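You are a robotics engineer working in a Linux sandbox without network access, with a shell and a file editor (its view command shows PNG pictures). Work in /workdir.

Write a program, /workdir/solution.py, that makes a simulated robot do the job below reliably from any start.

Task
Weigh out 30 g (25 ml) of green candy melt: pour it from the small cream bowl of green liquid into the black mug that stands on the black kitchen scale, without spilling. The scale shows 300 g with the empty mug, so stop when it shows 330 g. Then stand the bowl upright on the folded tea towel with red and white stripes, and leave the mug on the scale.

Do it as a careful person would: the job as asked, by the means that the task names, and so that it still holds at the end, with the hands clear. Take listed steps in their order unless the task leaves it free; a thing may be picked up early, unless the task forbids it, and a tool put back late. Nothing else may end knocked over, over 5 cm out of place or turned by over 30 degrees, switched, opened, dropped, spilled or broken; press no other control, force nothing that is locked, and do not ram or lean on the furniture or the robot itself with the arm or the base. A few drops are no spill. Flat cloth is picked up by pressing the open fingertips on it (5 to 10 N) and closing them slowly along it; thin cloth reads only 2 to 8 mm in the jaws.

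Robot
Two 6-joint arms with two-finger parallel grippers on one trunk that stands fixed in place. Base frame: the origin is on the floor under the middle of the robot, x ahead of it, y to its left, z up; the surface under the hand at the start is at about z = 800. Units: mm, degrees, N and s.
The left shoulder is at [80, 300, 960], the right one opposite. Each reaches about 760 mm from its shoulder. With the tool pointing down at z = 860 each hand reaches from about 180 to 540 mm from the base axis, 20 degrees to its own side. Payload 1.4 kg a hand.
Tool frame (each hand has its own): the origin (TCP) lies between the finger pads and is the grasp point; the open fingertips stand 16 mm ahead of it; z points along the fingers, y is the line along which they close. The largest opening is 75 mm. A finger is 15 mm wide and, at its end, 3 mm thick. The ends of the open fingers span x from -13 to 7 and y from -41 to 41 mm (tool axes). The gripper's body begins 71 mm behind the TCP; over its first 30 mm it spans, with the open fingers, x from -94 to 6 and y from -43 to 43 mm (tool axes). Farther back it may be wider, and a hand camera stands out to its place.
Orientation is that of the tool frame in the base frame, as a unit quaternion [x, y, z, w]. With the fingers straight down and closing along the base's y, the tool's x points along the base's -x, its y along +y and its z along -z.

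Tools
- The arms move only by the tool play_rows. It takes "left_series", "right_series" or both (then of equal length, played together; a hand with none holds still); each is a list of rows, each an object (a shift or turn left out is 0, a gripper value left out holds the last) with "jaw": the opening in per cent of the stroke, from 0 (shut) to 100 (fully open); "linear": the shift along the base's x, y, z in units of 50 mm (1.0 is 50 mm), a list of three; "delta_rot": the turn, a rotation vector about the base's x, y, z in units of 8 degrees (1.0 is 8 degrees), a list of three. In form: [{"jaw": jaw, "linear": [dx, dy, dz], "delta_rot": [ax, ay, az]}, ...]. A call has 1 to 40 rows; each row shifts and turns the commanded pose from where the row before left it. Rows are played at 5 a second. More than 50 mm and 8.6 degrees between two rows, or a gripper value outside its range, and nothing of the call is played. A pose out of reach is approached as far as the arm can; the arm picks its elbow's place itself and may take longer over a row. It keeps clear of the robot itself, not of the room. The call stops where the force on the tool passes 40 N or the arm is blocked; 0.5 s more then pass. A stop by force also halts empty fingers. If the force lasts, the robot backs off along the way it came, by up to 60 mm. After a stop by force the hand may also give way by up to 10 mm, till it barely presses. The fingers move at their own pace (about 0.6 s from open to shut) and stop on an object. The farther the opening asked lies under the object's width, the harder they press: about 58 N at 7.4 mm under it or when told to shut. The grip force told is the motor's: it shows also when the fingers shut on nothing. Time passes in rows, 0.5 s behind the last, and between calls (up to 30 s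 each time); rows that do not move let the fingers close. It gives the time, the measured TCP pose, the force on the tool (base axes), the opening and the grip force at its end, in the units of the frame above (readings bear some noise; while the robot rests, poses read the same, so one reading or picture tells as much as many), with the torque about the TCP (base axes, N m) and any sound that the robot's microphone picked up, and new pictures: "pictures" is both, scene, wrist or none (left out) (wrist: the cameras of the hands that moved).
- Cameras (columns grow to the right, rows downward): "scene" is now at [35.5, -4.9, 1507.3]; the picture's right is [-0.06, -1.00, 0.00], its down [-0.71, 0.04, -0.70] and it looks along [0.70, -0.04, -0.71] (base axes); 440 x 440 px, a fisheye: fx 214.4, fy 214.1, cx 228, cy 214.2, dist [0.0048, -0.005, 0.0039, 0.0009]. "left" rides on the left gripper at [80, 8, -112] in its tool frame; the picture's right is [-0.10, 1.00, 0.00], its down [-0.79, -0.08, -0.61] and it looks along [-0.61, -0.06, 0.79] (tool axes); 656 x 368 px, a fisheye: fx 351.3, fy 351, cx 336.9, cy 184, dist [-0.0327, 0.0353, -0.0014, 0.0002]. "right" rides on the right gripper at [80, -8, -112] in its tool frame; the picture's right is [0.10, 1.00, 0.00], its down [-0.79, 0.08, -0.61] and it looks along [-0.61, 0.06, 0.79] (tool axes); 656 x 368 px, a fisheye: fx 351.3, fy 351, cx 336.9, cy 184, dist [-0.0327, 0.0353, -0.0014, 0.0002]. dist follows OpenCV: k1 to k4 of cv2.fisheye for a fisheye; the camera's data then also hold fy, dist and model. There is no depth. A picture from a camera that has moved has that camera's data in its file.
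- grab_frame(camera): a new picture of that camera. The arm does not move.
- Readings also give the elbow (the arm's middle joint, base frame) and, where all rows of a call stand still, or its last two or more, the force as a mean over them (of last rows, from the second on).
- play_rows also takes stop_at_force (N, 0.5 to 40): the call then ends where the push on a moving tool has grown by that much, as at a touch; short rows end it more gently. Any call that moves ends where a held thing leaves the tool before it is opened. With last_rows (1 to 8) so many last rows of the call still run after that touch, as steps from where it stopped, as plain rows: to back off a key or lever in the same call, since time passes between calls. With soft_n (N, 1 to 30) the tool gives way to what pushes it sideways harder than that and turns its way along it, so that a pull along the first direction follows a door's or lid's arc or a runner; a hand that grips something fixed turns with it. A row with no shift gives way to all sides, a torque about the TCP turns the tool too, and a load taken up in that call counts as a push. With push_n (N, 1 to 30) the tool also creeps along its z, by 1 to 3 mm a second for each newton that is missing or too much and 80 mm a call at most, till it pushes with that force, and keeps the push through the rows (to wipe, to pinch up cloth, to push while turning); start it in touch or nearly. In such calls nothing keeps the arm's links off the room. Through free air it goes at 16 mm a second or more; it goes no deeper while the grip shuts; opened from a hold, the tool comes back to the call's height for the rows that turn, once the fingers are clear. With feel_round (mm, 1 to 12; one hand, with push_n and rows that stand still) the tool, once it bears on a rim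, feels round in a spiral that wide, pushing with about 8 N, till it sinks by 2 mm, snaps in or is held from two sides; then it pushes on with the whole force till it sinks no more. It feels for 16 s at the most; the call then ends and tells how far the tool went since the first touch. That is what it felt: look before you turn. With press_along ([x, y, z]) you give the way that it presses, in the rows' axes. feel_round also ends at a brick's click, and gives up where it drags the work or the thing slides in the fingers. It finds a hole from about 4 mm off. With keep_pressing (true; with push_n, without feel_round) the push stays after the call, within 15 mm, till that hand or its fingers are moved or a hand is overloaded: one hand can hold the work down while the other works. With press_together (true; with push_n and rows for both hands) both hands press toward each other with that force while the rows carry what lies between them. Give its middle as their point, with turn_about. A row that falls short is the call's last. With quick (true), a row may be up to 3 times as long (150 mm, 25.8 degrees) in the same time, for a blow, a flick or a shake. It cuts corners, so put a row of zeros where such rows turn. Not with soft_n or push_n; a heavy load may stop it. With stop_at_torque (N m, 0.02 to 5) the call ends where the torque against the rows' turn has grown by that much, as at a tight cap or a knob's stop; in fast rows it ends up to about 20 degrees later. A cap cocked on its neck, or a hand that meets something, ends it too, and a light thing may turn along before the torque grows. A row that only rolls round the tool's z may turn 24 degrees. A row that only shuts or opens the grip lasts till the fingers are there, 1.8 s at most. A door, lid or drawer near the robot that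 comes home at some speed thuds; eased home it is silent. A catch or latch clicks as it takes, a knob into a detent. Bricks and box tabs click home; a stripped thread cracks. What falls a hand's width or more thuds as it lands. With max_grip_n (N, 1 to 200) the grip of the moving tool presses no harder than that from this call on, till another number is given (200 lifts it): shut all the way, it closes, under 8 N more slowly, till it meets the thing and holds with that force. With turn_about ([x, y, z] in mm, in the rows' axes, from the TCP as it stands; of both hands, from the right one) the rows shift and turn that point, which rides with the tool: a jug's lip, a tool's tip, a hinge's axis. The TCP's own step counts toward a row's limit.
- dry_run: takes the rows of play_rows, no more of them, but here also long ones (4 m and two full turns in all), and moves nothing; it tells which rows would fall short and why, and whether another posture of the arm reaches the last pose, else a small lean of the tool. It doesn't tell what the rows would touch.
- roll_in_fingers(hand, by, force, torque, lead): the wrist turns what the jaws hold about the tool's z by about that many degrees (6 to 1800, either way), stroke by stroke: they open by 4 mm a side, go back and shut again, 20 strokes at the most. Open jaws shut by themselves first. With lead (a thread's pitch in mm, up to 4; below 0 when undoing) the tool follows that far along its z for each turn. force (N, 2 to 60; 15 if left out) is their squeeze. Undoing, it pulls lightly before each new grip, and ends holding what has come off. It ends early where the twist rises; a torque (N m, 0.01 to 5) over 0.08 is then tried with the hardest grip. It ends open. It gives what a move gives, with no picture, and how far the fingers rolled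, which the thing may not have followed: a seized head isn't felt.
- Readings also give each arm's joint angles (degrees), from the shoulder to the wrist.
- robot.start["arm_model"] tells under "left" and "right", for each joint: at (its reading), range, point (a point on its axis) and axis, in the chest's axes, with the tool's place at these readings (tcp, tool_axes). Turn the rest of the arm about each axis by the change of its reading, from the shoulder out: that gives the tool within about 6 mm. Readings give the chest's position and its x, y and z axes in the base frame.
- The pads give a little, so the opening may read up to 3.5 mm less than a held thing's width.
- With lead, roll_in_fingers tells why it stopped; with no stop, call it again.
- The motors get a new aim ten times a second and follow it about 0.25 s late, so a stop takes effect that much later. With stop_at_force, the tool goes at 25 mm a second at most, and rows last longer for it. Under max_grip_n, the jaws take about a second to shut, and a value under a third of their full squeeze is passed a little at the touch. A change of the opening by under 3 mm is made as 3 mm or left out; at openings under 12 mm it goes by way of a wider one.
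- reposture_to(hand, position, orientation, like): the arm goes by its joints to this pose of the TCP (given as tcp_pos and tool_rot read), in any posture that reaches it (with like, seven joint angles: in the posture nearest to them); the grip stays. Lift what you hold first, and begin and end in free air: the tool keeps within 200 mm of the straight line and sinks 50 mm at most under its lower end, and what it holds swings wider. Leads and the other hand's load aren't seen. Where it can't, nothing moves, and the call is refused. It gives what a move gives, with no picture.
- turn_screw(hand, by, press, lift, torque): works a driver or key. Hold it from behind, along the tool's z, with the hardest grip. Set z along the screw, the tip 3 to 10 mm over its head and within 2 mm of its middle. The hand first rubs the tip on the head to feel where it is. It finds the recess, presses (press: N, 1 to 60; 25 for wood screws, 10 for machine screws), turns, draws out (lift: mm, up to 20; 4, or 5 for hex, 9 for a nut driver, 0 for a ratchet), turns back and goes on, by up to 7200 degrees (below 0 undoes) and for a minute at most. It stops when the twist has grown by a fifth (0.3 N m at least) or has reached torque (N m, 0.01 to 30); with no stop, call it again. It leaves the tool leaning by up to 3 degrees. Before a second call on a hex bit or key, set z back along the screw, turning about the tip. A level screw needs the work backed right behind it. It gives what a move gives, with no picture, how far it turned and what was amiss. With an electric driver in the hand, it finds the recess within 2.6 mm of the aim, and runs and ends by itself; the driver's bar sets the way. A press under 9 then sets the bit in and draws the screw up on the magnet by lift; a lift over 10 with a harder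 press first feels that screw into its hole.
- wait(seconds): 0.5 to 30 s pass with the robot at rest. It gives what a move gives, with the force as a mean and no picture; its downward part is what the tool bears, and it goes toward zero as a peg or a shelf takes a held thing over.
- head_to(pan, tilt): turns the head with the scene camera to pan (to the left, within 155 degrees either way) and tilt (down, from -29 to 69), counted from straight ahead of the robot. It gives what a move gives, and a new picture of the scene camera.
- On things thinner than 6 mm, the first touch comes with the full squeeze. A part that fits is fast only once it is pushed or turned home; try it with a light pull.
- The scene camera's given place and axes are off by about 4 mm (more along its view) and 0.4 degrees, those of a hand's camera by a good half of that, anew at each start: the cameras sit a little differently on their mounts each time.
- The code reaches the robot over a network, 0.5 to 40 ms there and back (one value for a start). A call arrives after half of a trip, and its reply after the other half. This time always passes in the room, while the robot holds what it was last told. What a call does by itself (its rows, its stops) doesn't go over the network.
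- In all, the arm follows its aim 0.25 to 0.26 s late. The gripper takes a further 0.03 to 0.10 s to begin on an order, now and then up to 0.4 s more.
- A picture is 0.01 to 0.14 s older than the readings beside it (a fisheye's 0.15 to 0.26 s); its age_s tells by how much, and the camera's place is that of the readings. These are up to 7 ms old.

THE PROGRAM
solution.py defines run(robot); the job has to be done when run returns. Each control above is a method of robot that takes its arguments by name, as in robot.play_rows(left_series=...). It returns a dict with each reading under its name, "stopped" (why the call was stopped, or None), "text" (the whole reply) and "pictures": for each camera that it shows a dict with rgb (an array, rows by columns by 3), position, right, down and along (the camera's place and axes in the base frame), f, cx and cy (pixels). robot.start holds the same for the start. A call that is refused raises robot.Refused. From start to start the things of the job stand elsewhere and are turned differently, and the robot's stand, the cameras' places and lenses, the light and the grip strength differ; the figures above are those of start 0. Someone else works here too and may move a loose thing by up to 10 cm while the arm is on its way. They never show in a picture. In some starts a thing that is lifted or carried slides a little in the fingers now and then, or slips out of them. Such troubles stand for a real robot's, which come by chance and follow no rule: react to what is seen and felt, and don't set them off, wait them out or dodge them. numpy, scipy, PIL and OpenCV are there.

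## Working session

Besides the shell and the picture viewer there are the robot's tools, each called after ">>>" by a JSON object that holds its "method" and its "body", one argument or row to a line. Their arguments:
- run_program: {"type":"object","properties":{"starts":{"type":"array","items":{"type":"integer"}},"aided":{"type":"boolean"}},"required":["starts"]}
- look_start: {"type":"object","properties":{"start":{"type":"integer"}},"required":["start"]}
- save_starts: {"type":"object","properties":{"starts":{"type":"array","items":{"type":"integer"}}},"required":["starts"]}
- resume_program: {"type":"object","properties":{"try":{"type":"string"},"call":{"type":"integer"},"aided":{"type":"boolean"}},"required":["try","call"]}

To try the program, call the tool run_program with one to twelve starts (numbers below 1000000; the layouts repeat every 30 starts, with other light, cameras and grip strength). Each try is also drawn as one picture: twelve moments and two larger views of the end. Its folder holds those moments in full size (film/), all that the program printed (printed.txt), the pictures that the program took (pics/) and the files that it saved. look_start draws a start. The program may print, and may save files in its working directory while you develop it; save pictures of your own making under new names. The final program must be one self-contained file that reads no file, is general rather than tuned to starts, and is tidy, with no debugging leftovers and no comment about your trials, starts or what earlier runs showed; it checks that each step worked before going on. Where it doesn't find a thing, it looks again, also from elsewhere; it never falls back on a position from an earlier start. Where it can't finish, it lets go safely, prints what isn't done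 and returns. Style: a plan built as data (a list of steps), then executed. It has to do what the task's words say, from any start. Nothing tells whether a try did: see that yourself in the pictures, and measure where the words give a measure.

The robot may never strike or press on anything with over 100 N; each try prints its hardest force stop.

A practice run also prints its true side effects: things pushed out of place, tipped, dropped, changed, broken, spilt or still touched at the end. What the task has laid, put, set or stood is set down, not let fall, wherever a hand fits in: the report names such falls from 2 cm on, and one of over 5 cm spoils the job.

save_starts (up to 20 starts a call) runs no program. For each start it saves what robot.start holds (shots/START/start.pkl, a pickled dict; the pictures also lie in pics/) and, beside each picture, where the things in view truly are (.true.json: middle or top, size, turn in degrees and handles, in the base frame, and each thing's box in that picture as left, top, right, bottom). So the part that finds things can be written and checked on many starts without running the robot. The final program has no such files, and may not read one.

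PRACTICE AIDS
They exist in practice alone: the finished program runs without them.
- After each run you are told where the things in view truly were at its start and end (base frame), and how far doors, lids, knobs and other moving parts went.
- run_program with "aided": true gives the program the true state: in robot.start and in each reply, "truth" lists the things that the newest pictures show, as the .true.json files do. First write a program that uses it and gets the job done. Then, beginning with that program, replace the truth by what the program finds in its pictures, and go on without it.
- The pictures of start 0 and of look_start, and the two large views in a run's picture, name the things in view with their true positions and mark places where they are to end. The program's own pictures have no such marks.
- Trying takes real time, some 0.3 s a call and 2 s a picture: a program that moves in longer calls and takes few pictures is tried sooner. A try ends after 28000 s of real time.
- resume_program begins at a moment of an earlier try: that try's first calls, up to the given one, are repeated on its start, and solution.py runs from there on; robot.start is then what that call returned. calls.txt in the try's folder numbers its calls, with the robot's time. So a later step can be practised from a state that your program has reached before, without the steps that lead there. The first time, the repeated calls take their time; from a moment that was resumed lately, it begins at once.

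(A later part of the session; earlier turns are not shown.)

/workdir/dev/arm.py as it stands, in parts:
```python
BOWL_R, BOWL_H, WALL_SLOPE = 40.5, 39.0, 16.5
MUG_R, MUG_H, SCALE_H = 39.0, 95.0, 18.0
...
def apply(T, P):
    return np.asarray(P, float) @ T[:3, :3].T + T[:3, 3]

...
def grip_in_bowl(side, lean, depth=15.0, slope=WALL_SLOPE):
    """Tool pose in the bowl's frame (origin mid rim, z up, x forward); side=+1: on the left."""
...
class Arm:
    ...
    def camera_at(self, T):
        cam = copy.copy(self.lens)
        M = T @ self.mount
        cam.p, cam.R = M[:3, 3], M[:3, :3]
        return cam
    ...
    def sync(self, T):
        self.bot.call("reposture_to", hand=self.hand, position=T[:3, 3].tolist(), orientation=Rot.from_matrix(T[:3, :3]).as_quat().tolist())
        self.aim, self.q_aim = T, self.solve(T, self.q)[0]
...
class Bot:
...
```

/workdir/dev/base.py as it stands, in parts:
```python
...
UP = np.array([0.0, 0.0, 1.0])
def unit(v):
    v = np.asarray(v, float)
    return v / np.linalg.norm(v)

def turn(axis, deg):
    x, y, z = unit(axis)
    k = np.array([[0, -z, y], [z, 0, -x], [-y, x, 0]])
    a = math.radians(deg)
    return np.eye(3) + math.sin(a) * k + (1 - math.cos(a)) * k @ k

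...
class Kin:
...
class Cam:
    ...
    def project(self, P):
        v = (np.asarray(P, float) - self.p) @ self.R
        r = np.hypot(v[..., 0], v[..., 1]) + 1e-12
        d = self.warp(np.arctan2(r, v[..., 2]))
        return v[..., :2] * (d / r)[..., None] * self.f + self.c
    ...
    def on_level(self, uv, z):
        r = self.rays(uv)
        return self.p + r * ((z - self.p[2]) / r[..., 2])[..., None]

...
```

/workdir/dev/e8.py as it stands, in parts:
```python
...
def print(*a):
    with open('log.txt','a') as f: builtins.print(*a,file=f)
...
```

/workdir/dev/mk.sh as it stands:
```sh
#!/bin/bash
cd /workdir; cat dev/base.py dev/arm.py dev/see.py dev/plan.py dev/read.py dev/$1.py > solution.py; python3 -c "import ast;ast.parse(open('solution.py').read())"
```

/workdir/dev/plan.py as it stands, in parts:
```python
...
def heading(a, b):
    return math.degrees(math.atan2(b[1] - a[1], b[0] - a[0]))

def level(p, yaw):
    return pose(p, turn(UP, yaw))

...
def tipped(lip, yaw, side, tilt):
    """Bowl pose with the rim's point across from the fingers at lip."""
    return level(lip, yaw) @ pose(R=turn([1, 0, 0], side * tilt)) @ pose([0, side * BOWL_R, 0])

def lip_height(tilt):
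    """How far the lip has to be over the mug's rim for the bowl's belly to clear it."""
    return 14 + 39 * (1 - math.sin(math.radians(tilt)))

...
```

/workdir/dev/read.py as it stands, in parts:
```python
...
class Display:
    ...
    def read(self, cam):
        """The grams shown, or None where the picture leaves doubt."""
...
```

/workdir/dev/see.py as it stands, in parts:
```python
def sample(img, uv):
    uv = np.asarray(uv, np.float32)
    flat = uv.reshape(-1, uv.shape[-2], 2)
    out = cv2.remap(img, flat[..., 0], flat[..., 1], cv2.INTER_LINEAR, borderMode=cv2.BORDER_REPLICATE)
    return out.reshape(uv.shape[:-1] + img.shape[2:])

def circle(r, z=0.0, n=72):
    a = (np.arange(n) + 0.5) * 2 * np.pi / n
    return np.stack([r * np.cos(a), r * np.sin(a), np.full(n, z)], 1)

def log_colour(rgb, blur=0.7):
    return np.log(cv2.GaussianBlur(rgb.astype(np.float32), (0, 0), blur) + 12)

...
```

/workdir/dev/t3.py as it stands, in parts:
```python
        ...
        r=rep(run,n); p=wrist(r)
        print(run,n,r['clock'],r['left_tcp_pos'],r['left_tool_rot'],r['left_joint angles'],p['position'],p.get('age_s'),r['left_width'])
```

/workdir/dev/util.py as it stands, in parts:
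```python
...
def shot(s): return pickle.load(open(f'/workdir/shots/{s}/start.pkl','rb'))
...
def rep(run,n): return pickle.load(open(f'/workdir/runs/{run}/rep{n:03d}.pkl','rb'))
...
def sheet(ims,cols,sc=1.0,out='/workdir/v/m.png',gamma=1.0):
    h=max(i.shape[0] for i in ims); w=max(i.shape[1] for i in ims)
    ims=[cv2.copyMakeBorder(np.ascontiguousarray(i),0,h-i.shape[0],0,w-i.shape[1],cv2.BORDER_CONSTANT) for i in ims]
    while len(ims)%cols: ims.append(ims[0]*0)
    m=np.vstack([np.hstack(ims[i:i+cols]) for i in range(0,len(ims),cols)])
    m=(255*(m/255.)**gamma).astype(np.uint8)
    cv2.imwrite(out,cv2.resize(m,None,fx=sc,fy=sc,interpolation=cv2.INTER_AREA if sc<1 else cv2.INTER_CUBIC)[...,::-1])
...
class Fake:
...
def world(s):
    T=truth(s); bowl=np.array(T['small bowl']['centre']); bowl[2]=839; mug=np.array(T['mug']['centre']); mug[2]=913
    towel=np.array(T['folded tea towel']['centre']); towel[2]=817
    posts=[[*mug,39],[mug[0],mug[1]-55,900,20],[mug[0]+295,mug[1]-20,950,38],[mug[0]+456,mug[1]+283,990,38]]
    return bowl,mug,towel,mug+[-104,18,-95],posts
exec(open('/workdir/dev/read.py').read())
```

View /workdir/v/m.png

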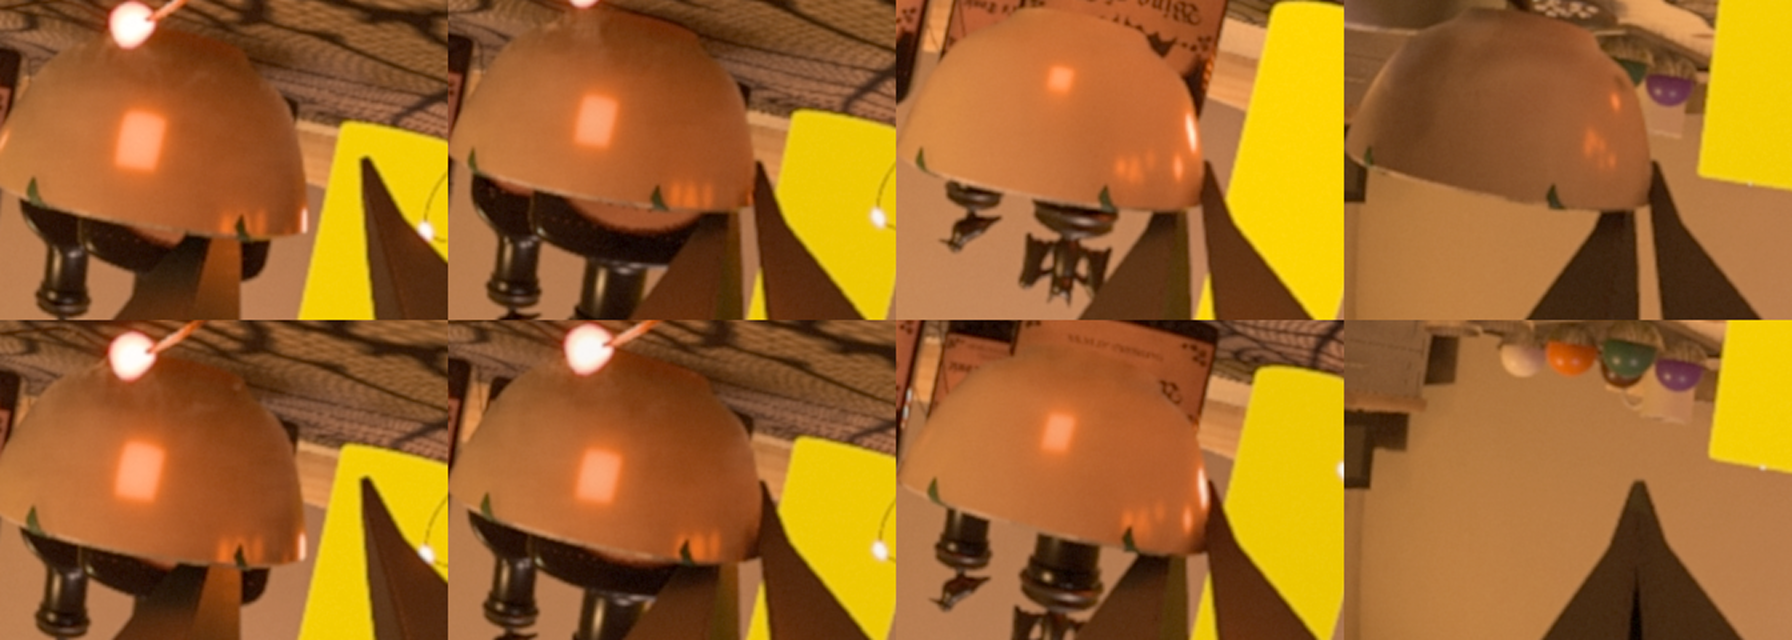

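```bash
cd /workdir; cat > /tmp/a.py <<'E'
exec(open('/workdir/dev/util.py').read())
b=Bot(Fake(shot(0))); a=b.arm['left']; side=1
def vis(lean,tilt,short,rise,back):
    B=tipped(np.array([0,short,lip_height(tilt)+rise])+[-back,0,0],0,side,tilt)
    cam=a.camera_at(B@grip_in_bowl(side,lean))
    P=circle(39,0,36); uv=cam.project(P)
    ins=((uv>6)&(uv<[650,360])).all(1)
    c=apply(B,[0,0,-6.]); r=P-cam.p; r/=np.linalg.norm(r,axis=1)[:,None]
    d=np.linalg.norm(np.cross(r,c-cam.p),axis=1)
    return (ins&(d>42)).mean(), ins.mean(), math.degrees(math.asin(cam.p[2]/np.linalg.norm(cam.p))), np.linalg.norm(cam.p)
for lean in (38,46,54,62):
    print('lean',lean)
    for tilt in (0,10):
      for back in (0,40):
        print(' tilt',tilt,'back',back,' | '.join('s%d r%d %.2f %.2f %2.0f'%(s,r,*vis(lean,tilt,s,r,back)[:3]) for s in(-8,30,60) for r in (0,15)))
for s in range(0,30,3):
    k=Kin(shot(s),'left'); print(k.lo,k.hi) if s==0 else 0
E
python3 /tmp/a.py
```

```text
lean 38
 tilt 0 back 0 s-8 r0 0.39 0.81 29 | s-8 r15 0.33 0.61 33 | s30 r0 0.50 0.81 26 | s30 r15 0.47 0.64 29 | s60 r0 0.86 0.86 23 | s60 r15 0.64 0.64 27
 tilt 0 back 40 s-8 r0 0.19 1.00 24 | s-8 r15 0.44 1.00 28 | s30 r0 0.44 1.00 22 | s30 r15 0.53 1.00 26 | s60 r0 0.58 1.00 21 | s60 r15 0.67 1.00 24
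 tilt 10 back 0 s-8 r0 0.50 0.92 32 | s-8 r15 0.42 0.69 36 | s30 r0 0.72 1.00 29 | s30 r15 0.61 0.81 32 | s60 r0 1.00 1.00 26 | s60 r15 1.00 1.00 30
 tilt 10 back 40 s-8 r0 0.19 1.00 27 | s-8 r15 0.39 1.00 31 | s30 r0 0.47 1.00 25 | s30 r15 0.50 1.00 28 | s60 r0 0.64 1.00 23 | s60 r15 0.69 1.00 26
lean 46
 tilt 0 back 0 s-8 r0 0.42 0.75 24 | s-8 r15 0.36 0.53 28 | s30 r0 0.53 0.75 21 | s30 r15 0.56 0.56 25 | s60 r0 0.78 0.78 19 | s60 r15 0.53 0.53 23
 tilt 0 back 40 s-8 r0 0.31 1.00 20 | s-8 r15 0.58 1.00 24 | s30 r0 0.53 1.00 18 | s30 r15 0.64 1.00 22 | s60 r0 0.69 1.00 17 | s60 r15 0.78 1.00 20
 tilt 10 back 0 s-8 r0 0.50 0.86 27 | s-8 r15 0.42 0.64 31 | s30 r0 0.78 1.00 24 | s30 r15 0.72 0.72 28 | s60 r0 1.00 1.00 22 | s60 r15 0.83 0.83 25
 tilt 10 back 40 s-8 r0 0.28 1.00 22 | s-8 r15 0.53 1.00 26 | s30 r0 0.53 1.00 21 | s30 r15 0.61 1.00 24 | s60 r0 0.69 1.00 19 | s60 r15 0.78 1.00 22
lean 54
 tilt 0 back 0 s-8 r0 0.42 0.69 18 | s-8 r15 0.44 0.44 23 | s30 r0 0.64 0.69 16 | s30 r15 0.42 0.42 20 | s60 r0 0.75 0.75 14 | s60 r15 0.42 0.42 18
 tilt 0 back 40 s-8 r0 0.39 1.00 15 | s-8 r15 0.53 0.81 19 | s30 r0 0.58 1.00 14 | s30 r15 0.58 0.78 17 | s60 r0 0.81 1.00 13 | s60 r15 0.78 0.78 16
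 tilt 10 back 0 s-8 r0 0.53 0.83 21 | s-8 r15 0.56 0.56 25 | s30 r0 0.89 1.00 18 | s30 r15 0.64 0.64 23 | s60 r0 1.00 1.00 17 | s60 r15 0.78 0.78 20
 tilt 10 back 40 s-8 r0 0.39 1.00 17 | s-8 r15 0.67 1.00 21 | s30 r0 0.58 1.00 16 | s30 r15 0.72 1.00 19 | s60 r0 0.78 1.00 15 | s60 r15 1.00 1.00 18
lean 62
 tilt 0 back 0 s-8 r0 0.53 0.69 12 | s-8 r15 0.31 0.31 17 | s30 r0 0.69 0.69 10 | s30 r15 0.19 0.19 15 | s60 r0 0.72 0.72  9 | s60 r15 0.17 0.17 14
 tilt 0 back 40 s-8 r0 0.61 1.00 10 | s-8 r15 0.64 0.64 14 | s30 r0 0.72 1.00  9 | s30 r15 0.58 0.58 13 | s60 r0 1.00 1.00  8 | s60 r15 0.56 0.56 12
 tilt 10 back 0 s-8 r0 0.69 0.92 14 | s-8 r15 0.47 0.47 20 | s30 r0 1.00 1.00 13 | s30 r15 0.61 0.61 17 | s60 r0 0.83 0.83 11 | s60 r15 0.64 0.64 16
 tilt 10 back 40 s-8 r0 0.47 1.00 12 | s-8 r15 0.64 0.78 16 | s30 r0 0.67 1.00 11 | s30 r15 1.00 1.00 15 | s60 r0 1.00 1.00 10 | s60 r15 1.00 1.00 14
[-148.  -88.    2.  -88.    2. -118.] [173. 118. 175.  88. 178. 118.]
```

```bash
cd /workdir; cat > /tmp/a.py <<'E'
exec(open('/workdir/dev/util.py').read())
ims=[]
def top(cam,z,st=2.0):
    x,y=np.meshgrid(np.arange(950,150,-st),np.arange(520,-520,-st),indexing='ij')
    return sample(cam.rgb,cam.project(np.stack([x,y,0*x+z],-1)))
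for s in (3,6,7,13,15,22):
    st=shot(s); ims.append(top(Cam(st['pictures']['scene']),820)); print(s,st['head pan, tilt'],st['left_tcp_pos'],st['pictures']['scene']['position'])
for r in ('012_start1','012_start20','013_start2'):
    ims.append(top(Cam(rep(r,7)['pictures']['scene']),820))
sheet(ims,3,1,gamma=0.8)
E
python3 /tmp/a.py
```

```text
3 [-16.4, 68.0] [397.9, 297.2, 885.2] [   9.4  -16.3 1478.7]
6 [2.1, 68.0] [397.6, 301.9, 884.4] [  12.6    2.1 1476.8]
7 [14.6, 45.9] [398.9, 300.9, 885.6] [  32.8   20.5 1506.9]
13 [13.4, 65.1] [397.9, 300.7, 885.2] [  13.4   14.2 1482.8]
15 [-16.3, 48.9] [399.4, 299.7, 887.4] [  29.7  -22.2 1502.7]
22 [29.3, 68.8] [393.7, 299.6, 889.2] [   3.2   27.5 1479. ]
```

View /workdir/v/m.png

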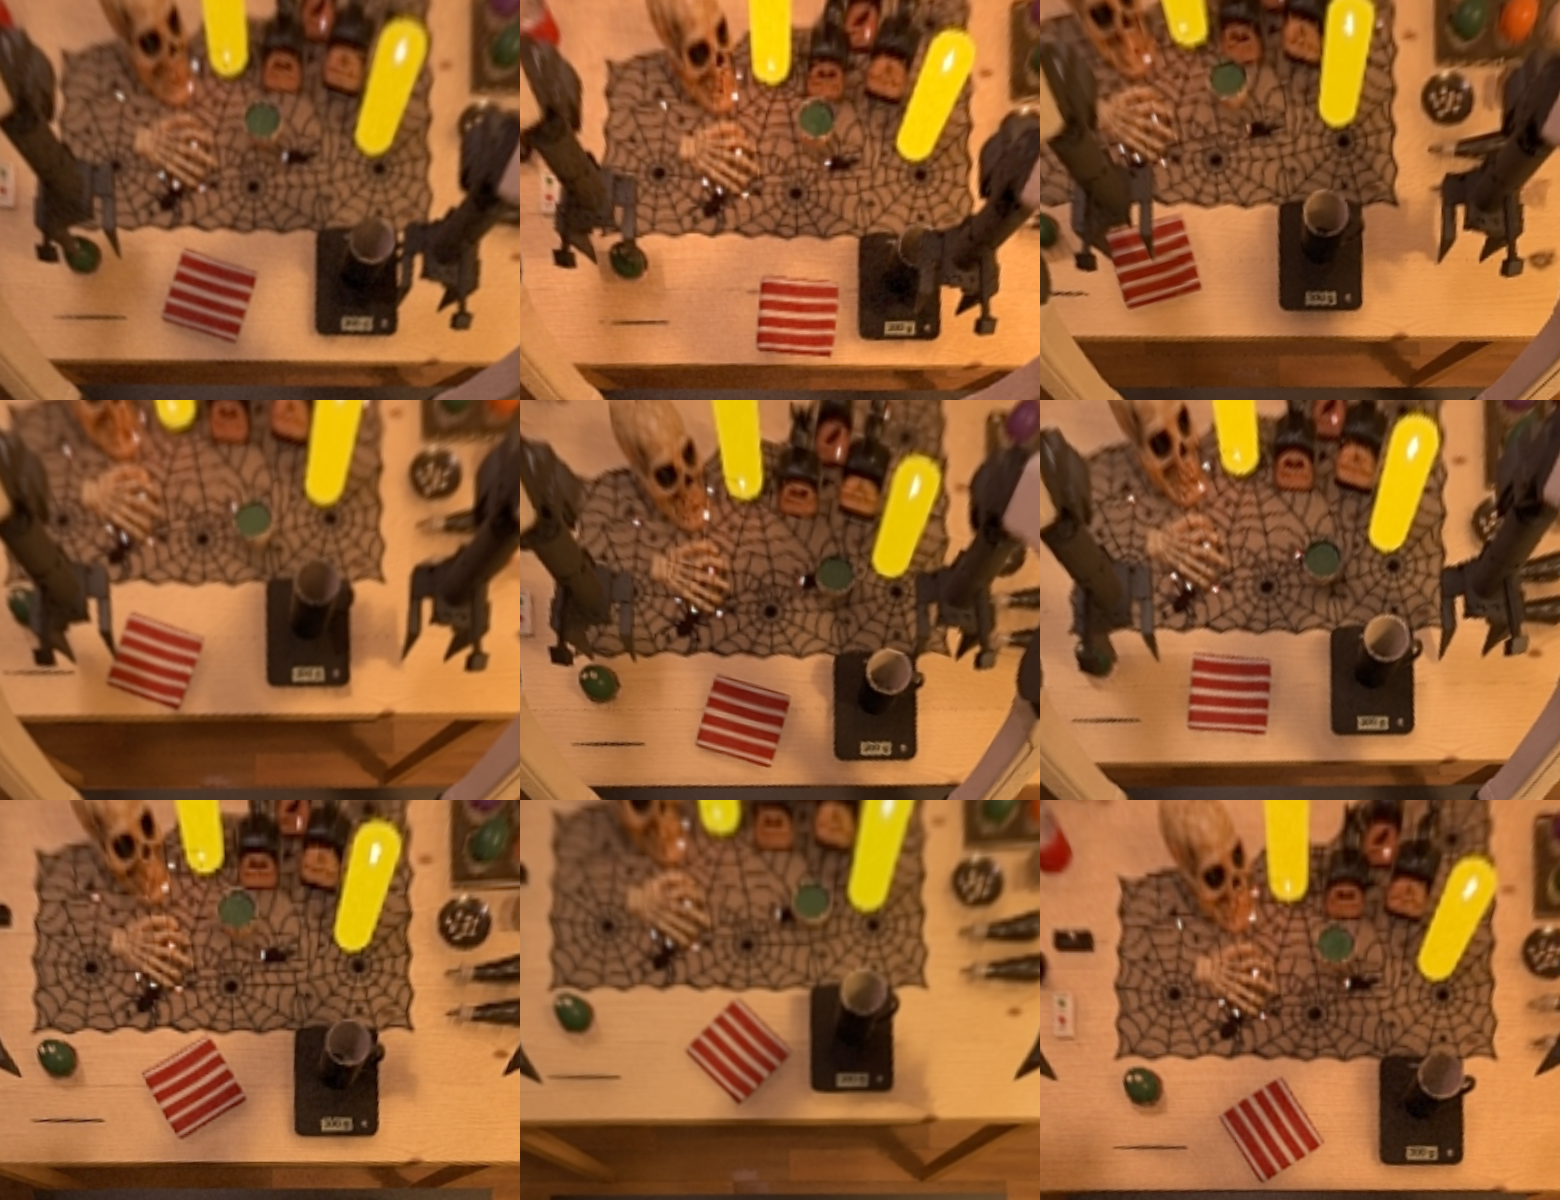

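```bash
cd /workdir; cat > dev/scene.py <<'E'

TABLE = 800.0
SCALE_SIZE, DISPLAY_SIZE, DISPLAY_AHEAD = (220, 170), (24, 62), -86
TOWEL_SIDE, TOWEL_H = 161.0, 17.0
CANDLE_R = 38.0


class Map:
    """A scene picture drawn from above, as if all in it lay at one height; rows run along x, columns along y."""
    CELL = 2.0
    CORNER = np.array([100.0, -600.0])

    def __init__(self, cam, z):
        self.z = z
        x, y = np.mgrid[0:450, 0:600] * self.CELL + self.CORNER[:, None, None]
        self.colour = sample(log_colour(cam.rgb, 0.5), cam.project(np.dstack([x, y, np.full_like(x, z)])))
        self.light = self.colour.mean(2)
        red = self.colour[..., 0] - self.colour[..., 1]
        self.red = red - np.median(red[self.light > np.median(self.light)])

    def point(self, row, col):
        return np.r_[self.CORNER + self.CELL * np.array([row, col]), self.z]

    def grid(self, reach):
        n = round(reach / self.CELL)
        return np.mgrid[-n:n + 1, -n:n + 1] * self.CELL

    def peak(self, score, near=None, within=0):
        if near is not None:
            at = np.moveaxis(np.indices(score.shape), 0, -1) * self.CELL + self.CORNER
            score = np.where(np.linalg.norm(at - near[:2], axis=-1) < within, score, -9)
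        cell = np.unravel_index(score.argmax(), score.shape)
        return float(score[cell]), self.point(*cell)


def blobs(mask):
    count, labels = cv2.connectedComponents(mask.astype(np.uint8))
    return [np.argwhere(labels == i) for i in range(1, count)]


def mean_over(img, mask):
    return cv2.filter2D(img, -1, (mask / mask.sum()).astype(np.float32))


def find_towel(cam):
    """Middle of the top of the red-striped square, or None."""
    top = Map(cam, TABLE + TOWEL_H)
    stripes = cv2.morphologyEx((top.red > 0.3).astype(np.uint8), cv2.MORPH_OPEN, np.ones((3, 3)))
    whole = cv2.morphologyEx(stripes, cv2.MORPH_CLOSE, cv2.getStructuringElement(cv2.MORPH_ELLIPSE, (15, 15)))
    for cells in sorted(blobs(whole), key=len, reverse=True):
        middle, sides, _ = cv2.minAreaRect(cells.astype(np.float32))
        filled = stripes[tuple(cells.T)].sum() / (TOWEL_SIDE / top.CELL) ** 2
        find_towel.dbg = (np.array(sides) * 2, filled)
        if np.abs(np.array(sides) * top.CELL - TOWEL_SIDE).max() < 25 and 0.35 < filled < 0.9:
            return top.point(*middle)
    return None


def find_scale(cam):
    """Pose of the middle of the scale's plate, its display towards -x, or None."""
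    top, found = Map(cam, TABLE + SCALE_H), []
    x, y = top.grid(150)
    for yaw in range(-30, 31, 5):
        u, v = np.tensordot(turn(UP, -yaw)[:2, :2], [x, y], 1)
        plate = np.maximum(abs(u) - SCALE_SIZE[0] / 2, abs(v) - SCALE_SIZE[1] / 2)
        face = np.maximum(abs(u - DISPLAY_AHEAD) - DISPLAY_SIZE[0] / 2, abs(v) - DISPLAY_SIZE[1] / 2)
        lit = mean_over(top.light, face < 0) - mean_over(top.light, (face > 0) & (face < 12))
        edge = mean_over(top.light, (plate > 0) & (plate < 12) & (u < 20)) - mean_over(top.light, (plate < 0) & (plate > -12) & (u < 20))
        found.append((*top.peak(np.minimum(lit, edge) + 0.2 * (lit + edge)), yaw))
    score, middle, yaw = max(found, key=lambda f: f[0])
    find_scale.dbg = score
    return level(middle, yaw) if score > 0.45 else None


def find_mug(cam, scale):
    """Middle of the mug's light rim over the scale, or None."""
    top = Map(cam, TABLE + SCALE_H + MUG_H)
    x, y = top.grid(52)
    r = np.hypot(x, y)
    near = np.tensordot(unit((cam.p - scale[:3, 3])[:2]), [x, y], 1) > 0.2 * r
    rim, inside, outside = abs(r - MUG_R + 2) < 2.5, abs(r - MUG_R + 10) < 3, abs(r - MUG_R - 6) < 3
    line = mean_over(top.light, rim) - mean_over(top.light, inside | outside)
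    step = mean_over(top.light, (rim | inside) & near) - mean_over(top.light, outside & near)
    score, middle = top.peak(line + 0.3 * step, scale[:3, 3], 100)
    find_mug.dbg = score
    return middle if score > 0.2 else None


def find_bowls(cam):
    """Middles of the rims of what may be the bowl, likeliest first."""
    top = Map(cam, TABLE + BOWL_H)
    x, y = top.grid(56)
    r = np.hypot(x, y)
    green = np.clip(-top.red / 0.35, 0, 1) * (top.colour[..., 1] < math.log(190))
    match = mean_over(green, r < BOWL_R - 6) - mean_over(green, abs(r - BOWL_R - 5) < 4)
    found = []
    for cells in blobs(match > 0.45):
        cell = cells[match[tuple(cells.T)].argmax()]
        patch = np.hypot(*(np.indices(match.shape) - cell[:, None, None])) * top.CELL < BOWL_R - 14
        found.append((float(match[tuple(cell)]), top.point(*cell), np.std(top.light[patch]), np.median(top.light[patch]) - np.percentile(top.light, 80), np.median(top.red[patch])))
    return sorted(found, key=lambda f: -f[0])


def find_candles(cam):
    """The glowing candles as upright posts (x, y, top, radius)."""
    rgb, posts = cam.rgb.astype(float), []
    glow = (rgb[..., :2].min(2) > 150) & (rgb[..., 2] < 0.3 * rgb[..., 1])
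    for cells in blobs(glow):
        if len(cells) > 80:
            ground = cam.on_level(cells[:, ::-1], TABLE)[:, :2] - cam.p[:2]
            way, (near, far) = unit(ground.mean(0)), np.percentile(np.linalg.norm(ground, axis=1), [0.5, 99.5])
            height = (cam.p[2] - TABLE) * (1 - (near + 2 * CANDLE_R) / far)
            posts.append([*(cam.p[:2] + (near + CANDLE_R) * way), TABLE + height, CANDLE_R])
    return posts
E
sed -i "s#^exec(open('/workdir/dev/read.py').read())#exec(open('/workdir/dev/read.py').read())\nexec(open('/workdir/dev/scene.py').read())#" dev/util.py
sed -i 's#dev/read.py dev/#dev/read.py dev/scene.py dev/#' dev/mk.sh
cat > dev/t9.py <<'E'
exec(open('/workdir/dev/util.py').read())
items=[(s,shot(s)['pictures']['scene']) for s in range(30)]+[(int(r.split('start')[1]),rep(r,7)['pictures']['scene']) for r in ('012_start1','012_start2','012_start12','012_start20')]
for s,p in items:
    cam=Cam(p); bowl,mug,towel,disp,posts=world(s); t0=time.time()
    t=find_towel(cam); S=find_scale(cam); m=None if S is None else find_mug(cam,S); B=find_bowls(cam); C=find_candles(cam)
    e=lambda a,b: None if a is None else (a-b)[:2].round().astype(int)
    print(s,'T',e(t,towel),find_towel.dbg[0].round(),'%.2f'%find_towel.dbg[1],'S',None if S is None else (e(S[:3,3],mug+[-18,18,0]),round(heading([0,0],S[:2,0]))),'%.2f'%find_scale.dbg,'M',e(m,mug+[0,19,0]),'%.2f'%find_mug.dbg,
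      'B',' '.join('%s %.2f %.2f %.2f %.2f;'%(e(b[1],bowl),b[0],b[2],b[3],b[4]) for b in B))
    if s%5==0: print('    C',[(np.array(c[:3])-[*mug[:2],0]).round() for c in C],'%.1fs'%(time.time()-t0))
E
python3 dev/t9.py
```

```text
0 T None [4. 4.] 0.00 S (array([ 3, -6]), 0) 1.22 M [ 1 -7] 0.81 B [ 3 -9] 0.79 0.05 -0.83 -0.44; [ 127 -463] 0.63 0.12 -0.89 -0.36;
    C [array([471., 277., 981.]), array([306., -30., 942.])] 0.6s
1 T [-5 -5] [143. 159.] 0.56 S (array([ 5, -2]), 0) 1.36 M [ 5 -3] 0.94 B [ 6 -1] 0.82 0.05 -0.75 -0.41; [ 140 -493] 0.66 0.17 -0.99 -0.39;
2 T None [4. 4.] 0.00 S (array([-3,  6]), 0) 1.26 M [-5  5] 0.70 B [-6  9] 0.82 0.06 -0.96 -0.46; [-284  385] 0.59 0.24 -1.25 -0.35;
3 T None [4. 4.] 0.00 S (array([7, 6]), 0) 1.19 M [3 7] 0.51 B [-1  3] 0.77 0.05 -0.72 -0.40; [ 145 -479] 0.69 0.16 -0.91 -0.36;
4 T [-7  0] [145. 158.] 0.56 S (array([5, 4]), 0) 1.14 M [3 3] 0.62 B [8 6] 0.75 0.03 -0.75 -0.37; [ 138 -480] 0.72 0.15 -0.91 -0.40; [-290  370] 0.58 0.25 -1.12 -0.35;
5 T None [4. 4.] 0.00 S (array([-3, 10]), 0) 1.33 M [-5  9] 0.55 B [-8 11] 0.75 0.04 -0.89 -0.35; [ 240 -367] 0.64 0.12 -0.86 -0.34;
    C [array([458., 294., 980.]), array([293., -10., 940.])] 0.5s
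6 T [-15   7] [157. 140.] 0.54 S (array([-3, 10]), 0) 1.31 M [ 61 -31] 0.30 B [-16   6] 0.78 0.06 -0.83 -0.45; [ 112 -450] 0.72 0.16 -0.96 -0.38;
7 T [-6  5] [146. 158.] 0.58 S (array([7, 8]), 0) 1.18 M [5 9] 0.68 B [ 7 11] 0.75 0.05 -0.78 -0.39; [ 129 -463] 0.70 0.16 -0.96 -0.39; [-279  379] 0.55 0.28 -1.11 -0.32;
8 T [-9  4] [159. 141.] 0.55 S (array([1, 4]), 0) 1.35 M [-1  3] 0.69 B [-1  3] 0.79 0.03 -0.84 -0.37; [ 271 -455] 0.67 0.17 -0.91 -0.36; [-519  531] 0.47 0.06 -2.13 -0.48;
9 T None [4. 4.] 0.00 S (array([-3,  4]), 0) 1.18 M [-5  3] 0.66 B [-5  2] 0.80 0.07 -1.03 -0.42; [-167  694] 0.77 0.03 -0.93 -0.43; [-283  396] 0.60 0.23 -1.14 -0.36; [109 112] 0.50 0.21 -0.02 -0.29;
10 T [-3 -8] [141. 163.] 0.58 S (array([5, 0]), 0) 1.33 M [ 3 -1] 0.85 B [ 4 -1] 0.84 0.06 -1.09 -0.48; [-180  683] 0.74 0.05 -0.89 -0.44; [-300  383] 0.62 0.25 -1.15 -0.35;
    C [array([472., 285., 982.]), array([418., -43., 850.])] 0.6s
11 T [-14  -1] [145. 161.] 0.49 S (array([-1,  4]), 0) 1.23 M [-3  1] 0.72 B [0 6] 0.79 0.06 -0.78 -0.42; [ 154 -468] 0.56 0.18 -0.93 -0.34;
12 T [-14   1] [144. 159.] 0.58 S (array([-1,  6]), 0) 1.36 M [-3  5] 0.58 B [-7  6] 0.81 0.06 -0.80 -0.46; [ 129 -432] 0.73 0.16 -0.92 -0.39;
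13 T [-10   5] [160. 142.] 0.51 S (array([5, 4]), 0) 1.20 M [5 5] 0.38 B [1 8] 0.76 0.04 -0.67 -0.39; [ 255 -394] 0.68 0.15 -0.88 -0.37;
14 T [-7 -2] [142. 159.] 0.51 S (array([1, 6]), 0) 1.20 M [-1  5] 0.73 B [-3  4] 0.79 0.04 -0.67 -0.39; [ 157 -496] 0.63 0.11 -0.92 -0.38;
15 T [-7  7] [158. 140.] 0.54 S (array([7, 8]), 0) 1.31 M [3 9] 0.92 B [-1 10] 0.79 0.04 -0.96 -0.36; [-213  474] 0.59 0.25 -1.20 -0.36;
    C [array([467., 293., 978.]), array([303., -11., 940.])] 0.6s
16 T [ 0 -9] [140. 158.] 0.52 S (array([7, 2]), 0) 1.35 M [5 1] 0.59 B [1 1] 0.79 0.05 -0.71 -0.38; [ 181 -495] 0.71 0.16 -0.93 -0.39;
17 T [-3 -1] [141. 160.] 0.51 S (array([5, 2]), 0) 1.23 M [ 3 -1] 0.63 B [6 0] 0.81 0.05 -0.85 -0.39; [-234  352] 0.62 0.22 -1.17 -0.37;
18 T None [4. 4.] 0.00 S (array([-5, -6]), 0) 1.25 M [-5 -5] 0.55 B [-9 -5] 0.80 0.04 -0.77 -0.41; [ 199 -381] 0.70 0.18 -0.92 -0.38;
19 T [-5  0] [160. 141.] 0.52 S (array([ 7, -2]), 0) 1.31 M [ 5 -1] 0.58 B [ 4 -2] 0.79 0.03 -0.84 -0.37; [ 246 -398] 0.65 0.16 -0.89 -0.36;
20 T [-19   7] [157. 139.] 0.49 S (array([-5,  4]), 0) 1.12 M [-7  5] 0.52 B [-11   7] 0.78 0.03 -0.72 -0.40; [ 191 -365] 0.69 0.13 -0.88 -0.38;
    C [array([456., 292., 978.]), array([295., -14., 939.])] 0.6s
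21 T [  1 -14] [143. 160.] 0.54 S (array([  9, -10]), 0) 1.33 M [  9 -11] 0.83 B [12 -8] 0.81 0.04 -0.83 -0.39; [ 216 -400] 0.62 0.14 -0.93 -0.38;
22 T [-7  3] [158. 141.] 0.52 S (array([7, 4]), 0) 1.32 M [5 5] 0.84 B [4 6] 0.80 0.05 -0.92 -0.36;
23 T [-15   4] [145. 160.] 0.58 S (array([-1,  6]), 0) 1.24 M [-3  5] 0.75 B [-6  8] 0.77 0.05 -0.72 -0.39; [ 150 -490] 0.73 0.15 -0.90 -0.38; [-260  350] 0.59 0.29 -1.08 -0.35;
24 T None [4. 4.] 0.00 S (array([ 3, -2]), 0) 1.16 M [ 3 -5] 0.63 B [11  0] 0.83 0.06 -0.86 -0.45; [ 145 -468] 0.73 0.14 -0.94 -0.38; [-271  390] 0.58 0.25 -1.01 -0.33;
25 T [-16  -5] [143. 160.] 0.53 S (array([-1,  0]), 0) 1.28 M [-3  1] 0.50 B [-8  6] 0.81 0.04 -0.80 -0.46; [ 132 -446] 0.70 0.15 -0.92 -0.39;
    C [array([461., 288., 978.]), array([301., -19., 940.])] 0.6s
26 T None [0. 0.] 0.00 S (array([-1,  4]), 0) 1.32 M [-3  3] 0.81 B [-11   5] 0.84 0.04 -0.76 -0.40;
27 T [-11   3] [156. 140.] 0.51 S (array([-1,  2]), 0) 1.26 M [-3  1] 0.84 B [-9  3] 0.80 0.03 -0.72 -0.39; [ 169 -501] 0.65 0.10 -0.95 -0.36;
28 T [-11   2] [146. 158.] 0.57 S (array([3, 8]), 0) 1.13 M [1 7] 0.47 B [-1 10] 0.82 0.05 -0.71 -0.39; [ 185 -490] 0.71 0.16 -0.98 -0.38; [-125  640] 0.70 0.04 -0.95 -0.42;
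29 T [-11   3] [158. 141.] 0.55 S (array([3, 4]), 0) 1.29 M [1 3] 0.86 B [-7  4] 0.78 0.04 -0.73 -0.39; [ 179 -506] 0.60 0.14 -0.92 -0.36;
1 T [-7 -7] [143. 159.] 0.54 S (array([ 5, -2]), 0) 1.26 M [ 3 -3] 0.66 B [ 4 -3] 0.81 0.05 -0.79 -0.39; [ 138 -493] 0.70 0.17 -1.00 -0.41; [-286  351] 0.61 0.30 -1.04 -0.39;
2 T None [4. 4.] 0.00 S (array([-3,  6]), 0) 1.26 M [-3  5] 0.62 B [-4  9] 0.82 0.06 -0.89 -0.46; [ 136 -459] 0.69 0.15 -1.01 -0.38; [-280  391] 0.58 0.33 -1.05 -0.36;
12 T [-15   3] [144. 160.] 0.58 S (array([-1,  6]), 0) 1.32 M [-3  7] 0.66 B [-7  8] 0.81 0.05 -0.90 -0.46; [ 131 -428] 0.75 0.16 -1.02 -0.38; [-285  404] 0.60 0.26 -1.10 -0.38;
20 T [-19   8] [156. 140.] 0.50 S (array([-7,  6]), 0) 1.19 M [-9  5] 0.56 B [-11   7] 0.78 0.04 -0.81 -0.39; [ 187 -363] 0.65 0.14 -0.92 -0.36; [-227  473] 0.61 0.29 -1.03 -0.37;
    C [array([453., 293., 976.]), array([294., -13., 937.])] 0.5s
```

```bash
cd /workdir; for r in 009_start1 010_start1 011_start1 012_start1 012_start2 012_start12 012_start20; do echo == $r; grep -E "^(left|right|look|hover [0-9]+ bowl|trim|shut|held|lift|over [0-9]+ sc|poured)" runs/$r/printed.txt | cut -c1-170; done; python3 - <<'E'
exec(open('/workdir/dev/util.py').read())
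for s in range(30):
    st=shot(s); print(s,np.round(st['left_tcp_pos']),np.round(st['right_tcp_pos']),np.round(st['right_tool_rot'],2), end=' | ' if s%2==0 else '\n')
E
```

```text
== 009_start1
== 010_start1
left_tcp_pos: [694.5, 85.8, 864.3]
left_tool_rot: [-0.127, 0.913, -0.091, 0.378]
left_force: [2.6, -0.2, 0.1]
left_torque: [0.0, 0.01, -0.05]
left_width: 33.6
left_grasp_force: 0.0
left_joint angles: [19.2, 76.4, 0.0, 18.3, 40.4, 99.7, 30.9]
left_elbow: [321.1, 209.0, 1022.1]
right_tcp_pos: [300.8, -400.8, 999.4]
right_tool_rot: [0.131, 0.984, -0.018, 0.122]
right_force: [1.7, -1.3, 0.5]
right_torque: [-0.01, 0.06, -0.08]
right_width: 74.9
right_grasp_force: 0.1
right_joint angles: [-22.6, -5.8, 0.0, 104.9, 66.8, 88.4, -7.1]
right_elbow: [54.0, -297.0, 1223.0]
left joints allow a turn about the tool's z of: [0.0, -80.0]
== 011_start1
left 1 48 [[[710.0, 47.0, 820.0], 106.0, 0]]
look 11 bowl [-3.9 -0.3 -5.2] tilt [ 2.2 -0.9] score 0.73 off [-65.6  41.4  70.3] [-0.4  0.8  0.4]
hover 14 bowl [-1. -1. -3.] tilt [ 2.  -0.8] score 0.71 off [-16.8   7.1  21.9] [-0.1  0.8 -0. ]
trim 17 bowl [ 2.2  0.3 -2.5] tilt [ 1.6 -0.8] score 0.66 off [-4.8  1.2 -0.4] [-0.5  0.6 -0. ]
shut 18 err [-6.7  0.5 -6.2] lag [ 0.   0.1 -0.2 -0.5  0.5 -0.3] q4 15 F [-5.1, 1.9, 0.0] 5.4 
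held 20 score 0.48 in tool [  2.3 -35.7   4.8] [-39.5 -18.5 -37.2] world [703.3  51.7 815.6] [ 4.3 -3.4] [[[701.0, 51.0, 821.0], 97.0, 3]]
lift 23 score 0.58 in tool [  0.4 -36.3  16.9] [-44.2 -23.1 -28.3] world [715.3  52.3 842.3] [11.9 -6.9] [[[708.0, 50.0, 843.0], 101.0, 3]]
over 31 score 0.69 in tool [  5.4 -36.3  20.3] [-47.6 -20.8 -24.1] world [ 428.9 -128.5  942.7] [ 3.5 -7.5] [[[426.0, -130.0, 946.0], 53.0, 11]]
poured 106 score 0.59 in tool [  4.8 -36.4  21.7] [-47.9 -20.4 -23.9] world [ 432.  -124.3  945.6] [-19.9 -31.4] [[[426.0, -128.0, 949.0], 52.0, 38]]
== 012_start1
left 1 48 [[[710.0, 47.0, 820.0], 106.0, 0]]
look 11 bowl [-3.7 -0.1 -5.2] tilt [ 2.2 -1. ] score 0.74 off [-65.4  41.2  70. ] [-0.3  1.2  0.1]
hover 14 bowl [-1.7 -0.6 -3.4] tilt [ 2.  -0.9] score 0.65 off [-15.1   7.8  25.5] [-0.2  0.3  0.1]
trim 17 bowl [ 0.7 -0.4 -3.2] tilt [ 1.7 -0.9] score 0.62 off [-2.6  0.7  2.4] [-0.1  0.2 -0.2]
trim 20 bowl [ 1.   0.3 -3.6] tilt [ 1.7 -0.8] score 0.60 off [-5.7 -0.3  0.5] [0.2 1.3 0.1]
trim 23 bowl [ 2.8  1.  -4.4] tilt [ 3.1 -0.8] score 0.81 off [ 0.5 -1.8  2.3] [ 0.9 -2.   0.1]
trim 26 bowl [ 2.7  0.9 -4.1] tilt [ 2.8 -0.9] score 0.79 off [-1.   0.5 -1.6] [ 0.  -1.2  0.2]
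shut 27 err [-1.2  0.5 -1.5] lag [-0.1  0.8 -0.8  0.5  0.3 -0.1] q4 38 F [-6.1, 2.4, 0.4] 4.8 
held 29 score 0.64 in tool [  7.  -36.2   3.9] [-42.8 -15.8 -34.7] world [707.2  49.7 815.9] [ 2.5 -0.8] [[[710.0, 50.0, 820.0], 107.0, 0]]
lift 32 score 0.80 in tool [  8.2 -36.3  17.8] [-47.4 -22.3 -23.2] world [714.9  51.3 830.4] [13.9 -6. ] [[[714.0, 50.0, 835.0], 111.0, 4]]
over 40 score 0.71 in tool [  8.7 -36.   16.2] [-45.6 -22.5 -26.4] world [ 434.7 -125.7  942.3] [ -1.2 -15.4] [[[434.0, -131.0, 945.0], 59.0, 8]]
poured 60 score 0.67 in tool [  8.2 -35.3  10.6] [-48.1 -14.8 -27.5] world [ 433.6 -123.2  938. ] [ -6.6 -22.5] [[[434.0, -133.0, 936.0], 58.0, 25]]
== 012_start2
right -1 38 [[[650.0, -77.0, 820.0], 27.0, 0]]
look 11 bowl [-6.6  2.1  1.9] tilt [0.6 0.5] score 0.69 off [-51.5 -37.1  65. ] [-1. -1.  0.]
hover 14 bowl [-4.3  1.6  1.4] tilt [0.7 1.2] score 0.64 off [-13.   -6.2  27.1] [-0.5 -0.4  0.4]
trim 17 bowl [-4.8  0.4  1.7] tilt [0.3 1.1] score 0.52 off [ 0.4 -0.   2.9] [0.6 0.1 0.1]
trim 20 bowl [-4.2  0.6  1.7] tilt [0.5 0.9] score 0.54 off [-3.   0.7  1.7] [ 0.4  1.2 -0.3]
trim 23 bowl [-10.   -2.5   4.1] tilt [0.5 1.5] score 0.51 off [-1.3  3.9 -3.4] [-0.1  2.3 -0. ]
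trim 26 bowl [-4.2  0.4  1.5] tilt [0.1 1.3] score 0.54 off [ 1.  -3.4  1.5] [ 1.7  0.2 -0.2]
trim 29 bowl [-5.   1.4  1.9] tilt [0.4 0.6] score 0.50 off [-0.5 -0.7  1.1] [ 1.   0.7 -0.8]
shut 30 err [-1.5  0.8  1.2] lag [-0.1  0.5 -0.   0.3  0.   0. ] q4 62 F [-1.8, -0.7, 0.7] 4.0 
held 32 score 0.58 in tool [ 5.  35.6 10. ] [-31.6  16.1 -45. ] world [642.6 -76.6 821.9] [-1.3  1.6] [[[648.0, -77.0, 820.0], 32.0, 2]]
lift 35 score 0.52 in tool [ 5.6 35.8 11. ] [-31.3  17.2 -44.8] world [643.9 -77.8 841.2] [-2.5  2.7] [[[648.0, -78.0, 838.0], 32.0, 3]]
over 43 score 0.52 in tool [ 6.5 35.7 13. ] [-29.8  16.5 -46.1] world [ 344.3 -317.4  948.4] [-2.1  6.5] [[[348.0, -317.0, 947.0], 32.0, 7]]
poured 63 score 0.43 in tool [ 7.5 34.3  9.3] [-32.9  13.2 -45. ] world [ 339.2 -319.8  953.2] [ 2.  19.8] [[[347.0, -319.0, 949.0], 31.0, 24]]
== 012_start12
left 1 62 [[[755.0, 48.0, 820.0], 176.0, 0]]
look 11 bowl [-5.3 -2.4  2.5] tilt [0.8 0.2] score 0.78 off [-92.   57.4  65.9] [-7.5 13.8  6. ]
hover 14 bowl [ 1.5 -0.8 -0.2] tilt [2.6 0.6] score 0.73 off [-18.2   4.6  31.8] [ 0.5 -2.4  0. ]
trim 17 bowl [2.3 2.6 0.7] tilt [2.3 0.1] score 0.79 off [-4.3 -1.6  2.7] [ 0.2 -0.3 -0.6]
trim 20 bowl [0.4 2.9 0.9] tilt [1.6 0.4] score 0.78 off [ -5.6   0.3 -10.3] [-0.9  1.8  0.1]
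trim 23 bowl [1.1 3.1 1.7] tilt [ 2.2 -0. ] score 0.79 off [-0.1 -0.4  0.2] [ 0.6 -0.4 -0.3]
shut 24 err [-0.3 -0.1  6.4] lag [-0.1 -1.2  2.4 -2.4  0.2  0. ] q4 21 F [1.6, -0.6, -0.6] 4.2 
held 26 score 0.61 in tool [ 11.4 -36.2  12.4] [-53.9 -14.3 -13.1] world [757.3  49.6 821.2] [14.9  4.1] [[[760.0, 49.0, 821.0], -173.0, 3]]
lift 29 score 0.45 in tool [ 13.8 -35.9   5.4] [-49.4 -21.6 -19.5] world [759.9  50.1 873.7] [ 4.8 -3.4] [[[767.0, 47.0, 872.0], -173.0, 1]]
over 37 score 0.63 in tool [ 10.5 -36.1  11.2] [-52.  -23.1  -6.9] world [479.5 -71.9 938.1] [  9.1 -22.2] [[[483.0, -76.0, 934.0], 142.0, 7]]
poured 57 score 0.60 in tool [ 10.4 -36.1  11.8] [-50.9 -22.1 -14.4] world [483.3 -73.8 939.8] [ -6.1 -29.6] [[[482.0, -78.0, 937.0], 141.0, 24]]
== 012_start20
right -1 56 [[[741.0, -69.0, 820.0], -89.0, 0]]
look 11 bowl [-5.   1.8  2.2] tilt [0.9 0.7] score 0.77 off [-70.2 -63.8  64.6] [ 5.3  7.9 -4.1]
hover 14 bowl [-0.4  1.4  0.7] tilt [8.7 1.9] score 0.68 off [-16.9 -10.3  24. ] [-3.8 -6.9  2.3]
trim 17 bowl [ 2.2 -1.3  0.6] tilt [3.1 1.3] score 0.75 off [-9.7 -5.4  1.6] [ 2.6  4.8 -1.8]
trim 20 bowl [1.5 0.1 2.7] tilt [1.5 0.7] score 0.64 off [ 0.  -2.2 -8.9] [ 1.5  1.8 -1.5]
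trim 23 bowl [0.7 1.8 2.5] tilt [1.8 0.2] score 0.74 off [1.7 0.5 2.8] [-0.1 -0.6  0.1]
trim 26 bowl [1.  1.2 2.4] tilt [1.7 0. ] score 0.72 off [-1.4 -0.6  0.5] [ 0.2  0.5 -0.6]
shut 27 err [-0.9  1.1  1.3] lag [-0.1 -1.2  0.9 -0.4 -0.2  0.3] q4 40 F [6.8, 2.7, -0.4] 5.0 
held 29 score 0.71 in tool [ 6.7 35.6  7.9] [-48.7  16.3 -25.4] world [744.7 -69.7 821.6] [2.3 0.2] [[[744.0, -71.0, 820.0], -95.0, 0]]
lift 32 score 0.71 in tool [ 6.7 35.7  7.2] [-47.9  16.8 -26.6] world [746.6 -69.1 856.1] [-0.6  0.3] [[[746.0, -69.0, 853.0], -95.0, 1]]
over 40 score 0.76 in tool [ 7.2 35.3  9.5] [-47.9  18.8 -25.3] world [ 507.5 -218.5  944.9] [2.  8.2] [[[506.0, -219.0, 947.0], -68.0, 5]]
poured 60 score 0.74 in tool [ 7.7 34.9  8. ] [-48.   17.9 -25.7] world [ 508.1 -222.5  944.3] [-0.3 24.7] [[[507.0, -220.0, 945.0], -65.0, 24]]
0 [398. 298. 885.] [ 397. -299.  884.] [-0.  1. -0. -0.] | 1 [397. 301. 886.] [ 397. -302.  884.] [0. 1. 0. 0.]
2 [397. 301. 885.] [ 497. -299.  874.] [-0.  1. -0.  0.] | 3 [398. 297. 885.] [ 306. -299.  884.] [-0.  1.  0.  0.]
4 [395. 302. 888.] [ 397. -303.  884.] [ 0.  1. -0.  0.] | 5 [397. 302. 887.] [ 398. -299.  886.] [-0.  1. -0.  0.]
6 [398. 302. 884.] [ 307. -300.  884.] [-0.  1. -0.  0.] | 7 [399. 301. 886.] [ 396. -303.  884.] [-0.  1. -0.  0.]
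8 [398. 302. 887.] [ 398. -300.  886.] [-0.  1.  0.  0.] | 9 [393. 303. 891.] [ 497. -299.  872.] [-0.  1. -0. -0.]
10 [397. 301. 885.] [ 498. -300.  874.] [-0.  1. -0.  0.] | 11 [396. 300. 886.] [ 398. -303.  885.] [ 0.  1. -0.  0.]
12 [397. 301. 885.] [ 398. -302.  884.] [ 0.  1. -0.  0.] | 13 [398. 301. 885.] [ 396. -303.  884.] [-0.  1. -0. -0.]
14 [398. 301. 886.] [ 398. -300.  886.] [-0.  1. -0.  0.] | 15 [399. 300. 887.] [ 399. -299.  886.] [0. 1. 0. 0.]
16 [397. 300. 885.] [ 394. -302.  885.] [-0.    1.    0.   -0.01] | 17 [397. 303. 885.] [ 496. -299.  875.] [-0.  1. -0. -0.]
18 [398. 301. 887.] [ 395. -299.  886.] [-0.01  1.   -0.   -0.  ] | 19 [397. 298. 886.] [ 398. -300.  885.] [-0.  1. -0.  0.]
20 [398. 300. 885.] [ 398. -300.  884.] [-0.  1. -0.  0.] | 21 [398. 300. 885.] [ 399. -303.  884.] [ 0.  1. -0.  0.]
22 [394. 300. 889.] [ 399. -299.  885.] [0.   1.   0.01 0.  ] | 23 [398. 297. 885.] [ 397. -298.  884.] [-0.  1.  0.  0.]
24 [398. 300. 885.] [ 396. -298.  884.] [-0.  1.  0. -0.] | 25 [398. 300. 885.] [ 306. -300.  884.] [0. 1. 0. 0.]
26 [398. 300. 885.] [ 398. -297.  884.] [-0.  1.  0.  0.] | 27 [393. 300. 889.] [ 398. -301.  885.] [-0.  1.  0.  0.]
28 [394. 301. 888.] [ 303. -300.  884.] [-0.  1. -0. -0.] | 29 [398. 301. 886.] [ 398. -303.  884.] [-0.  1. -0.  0.]
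```

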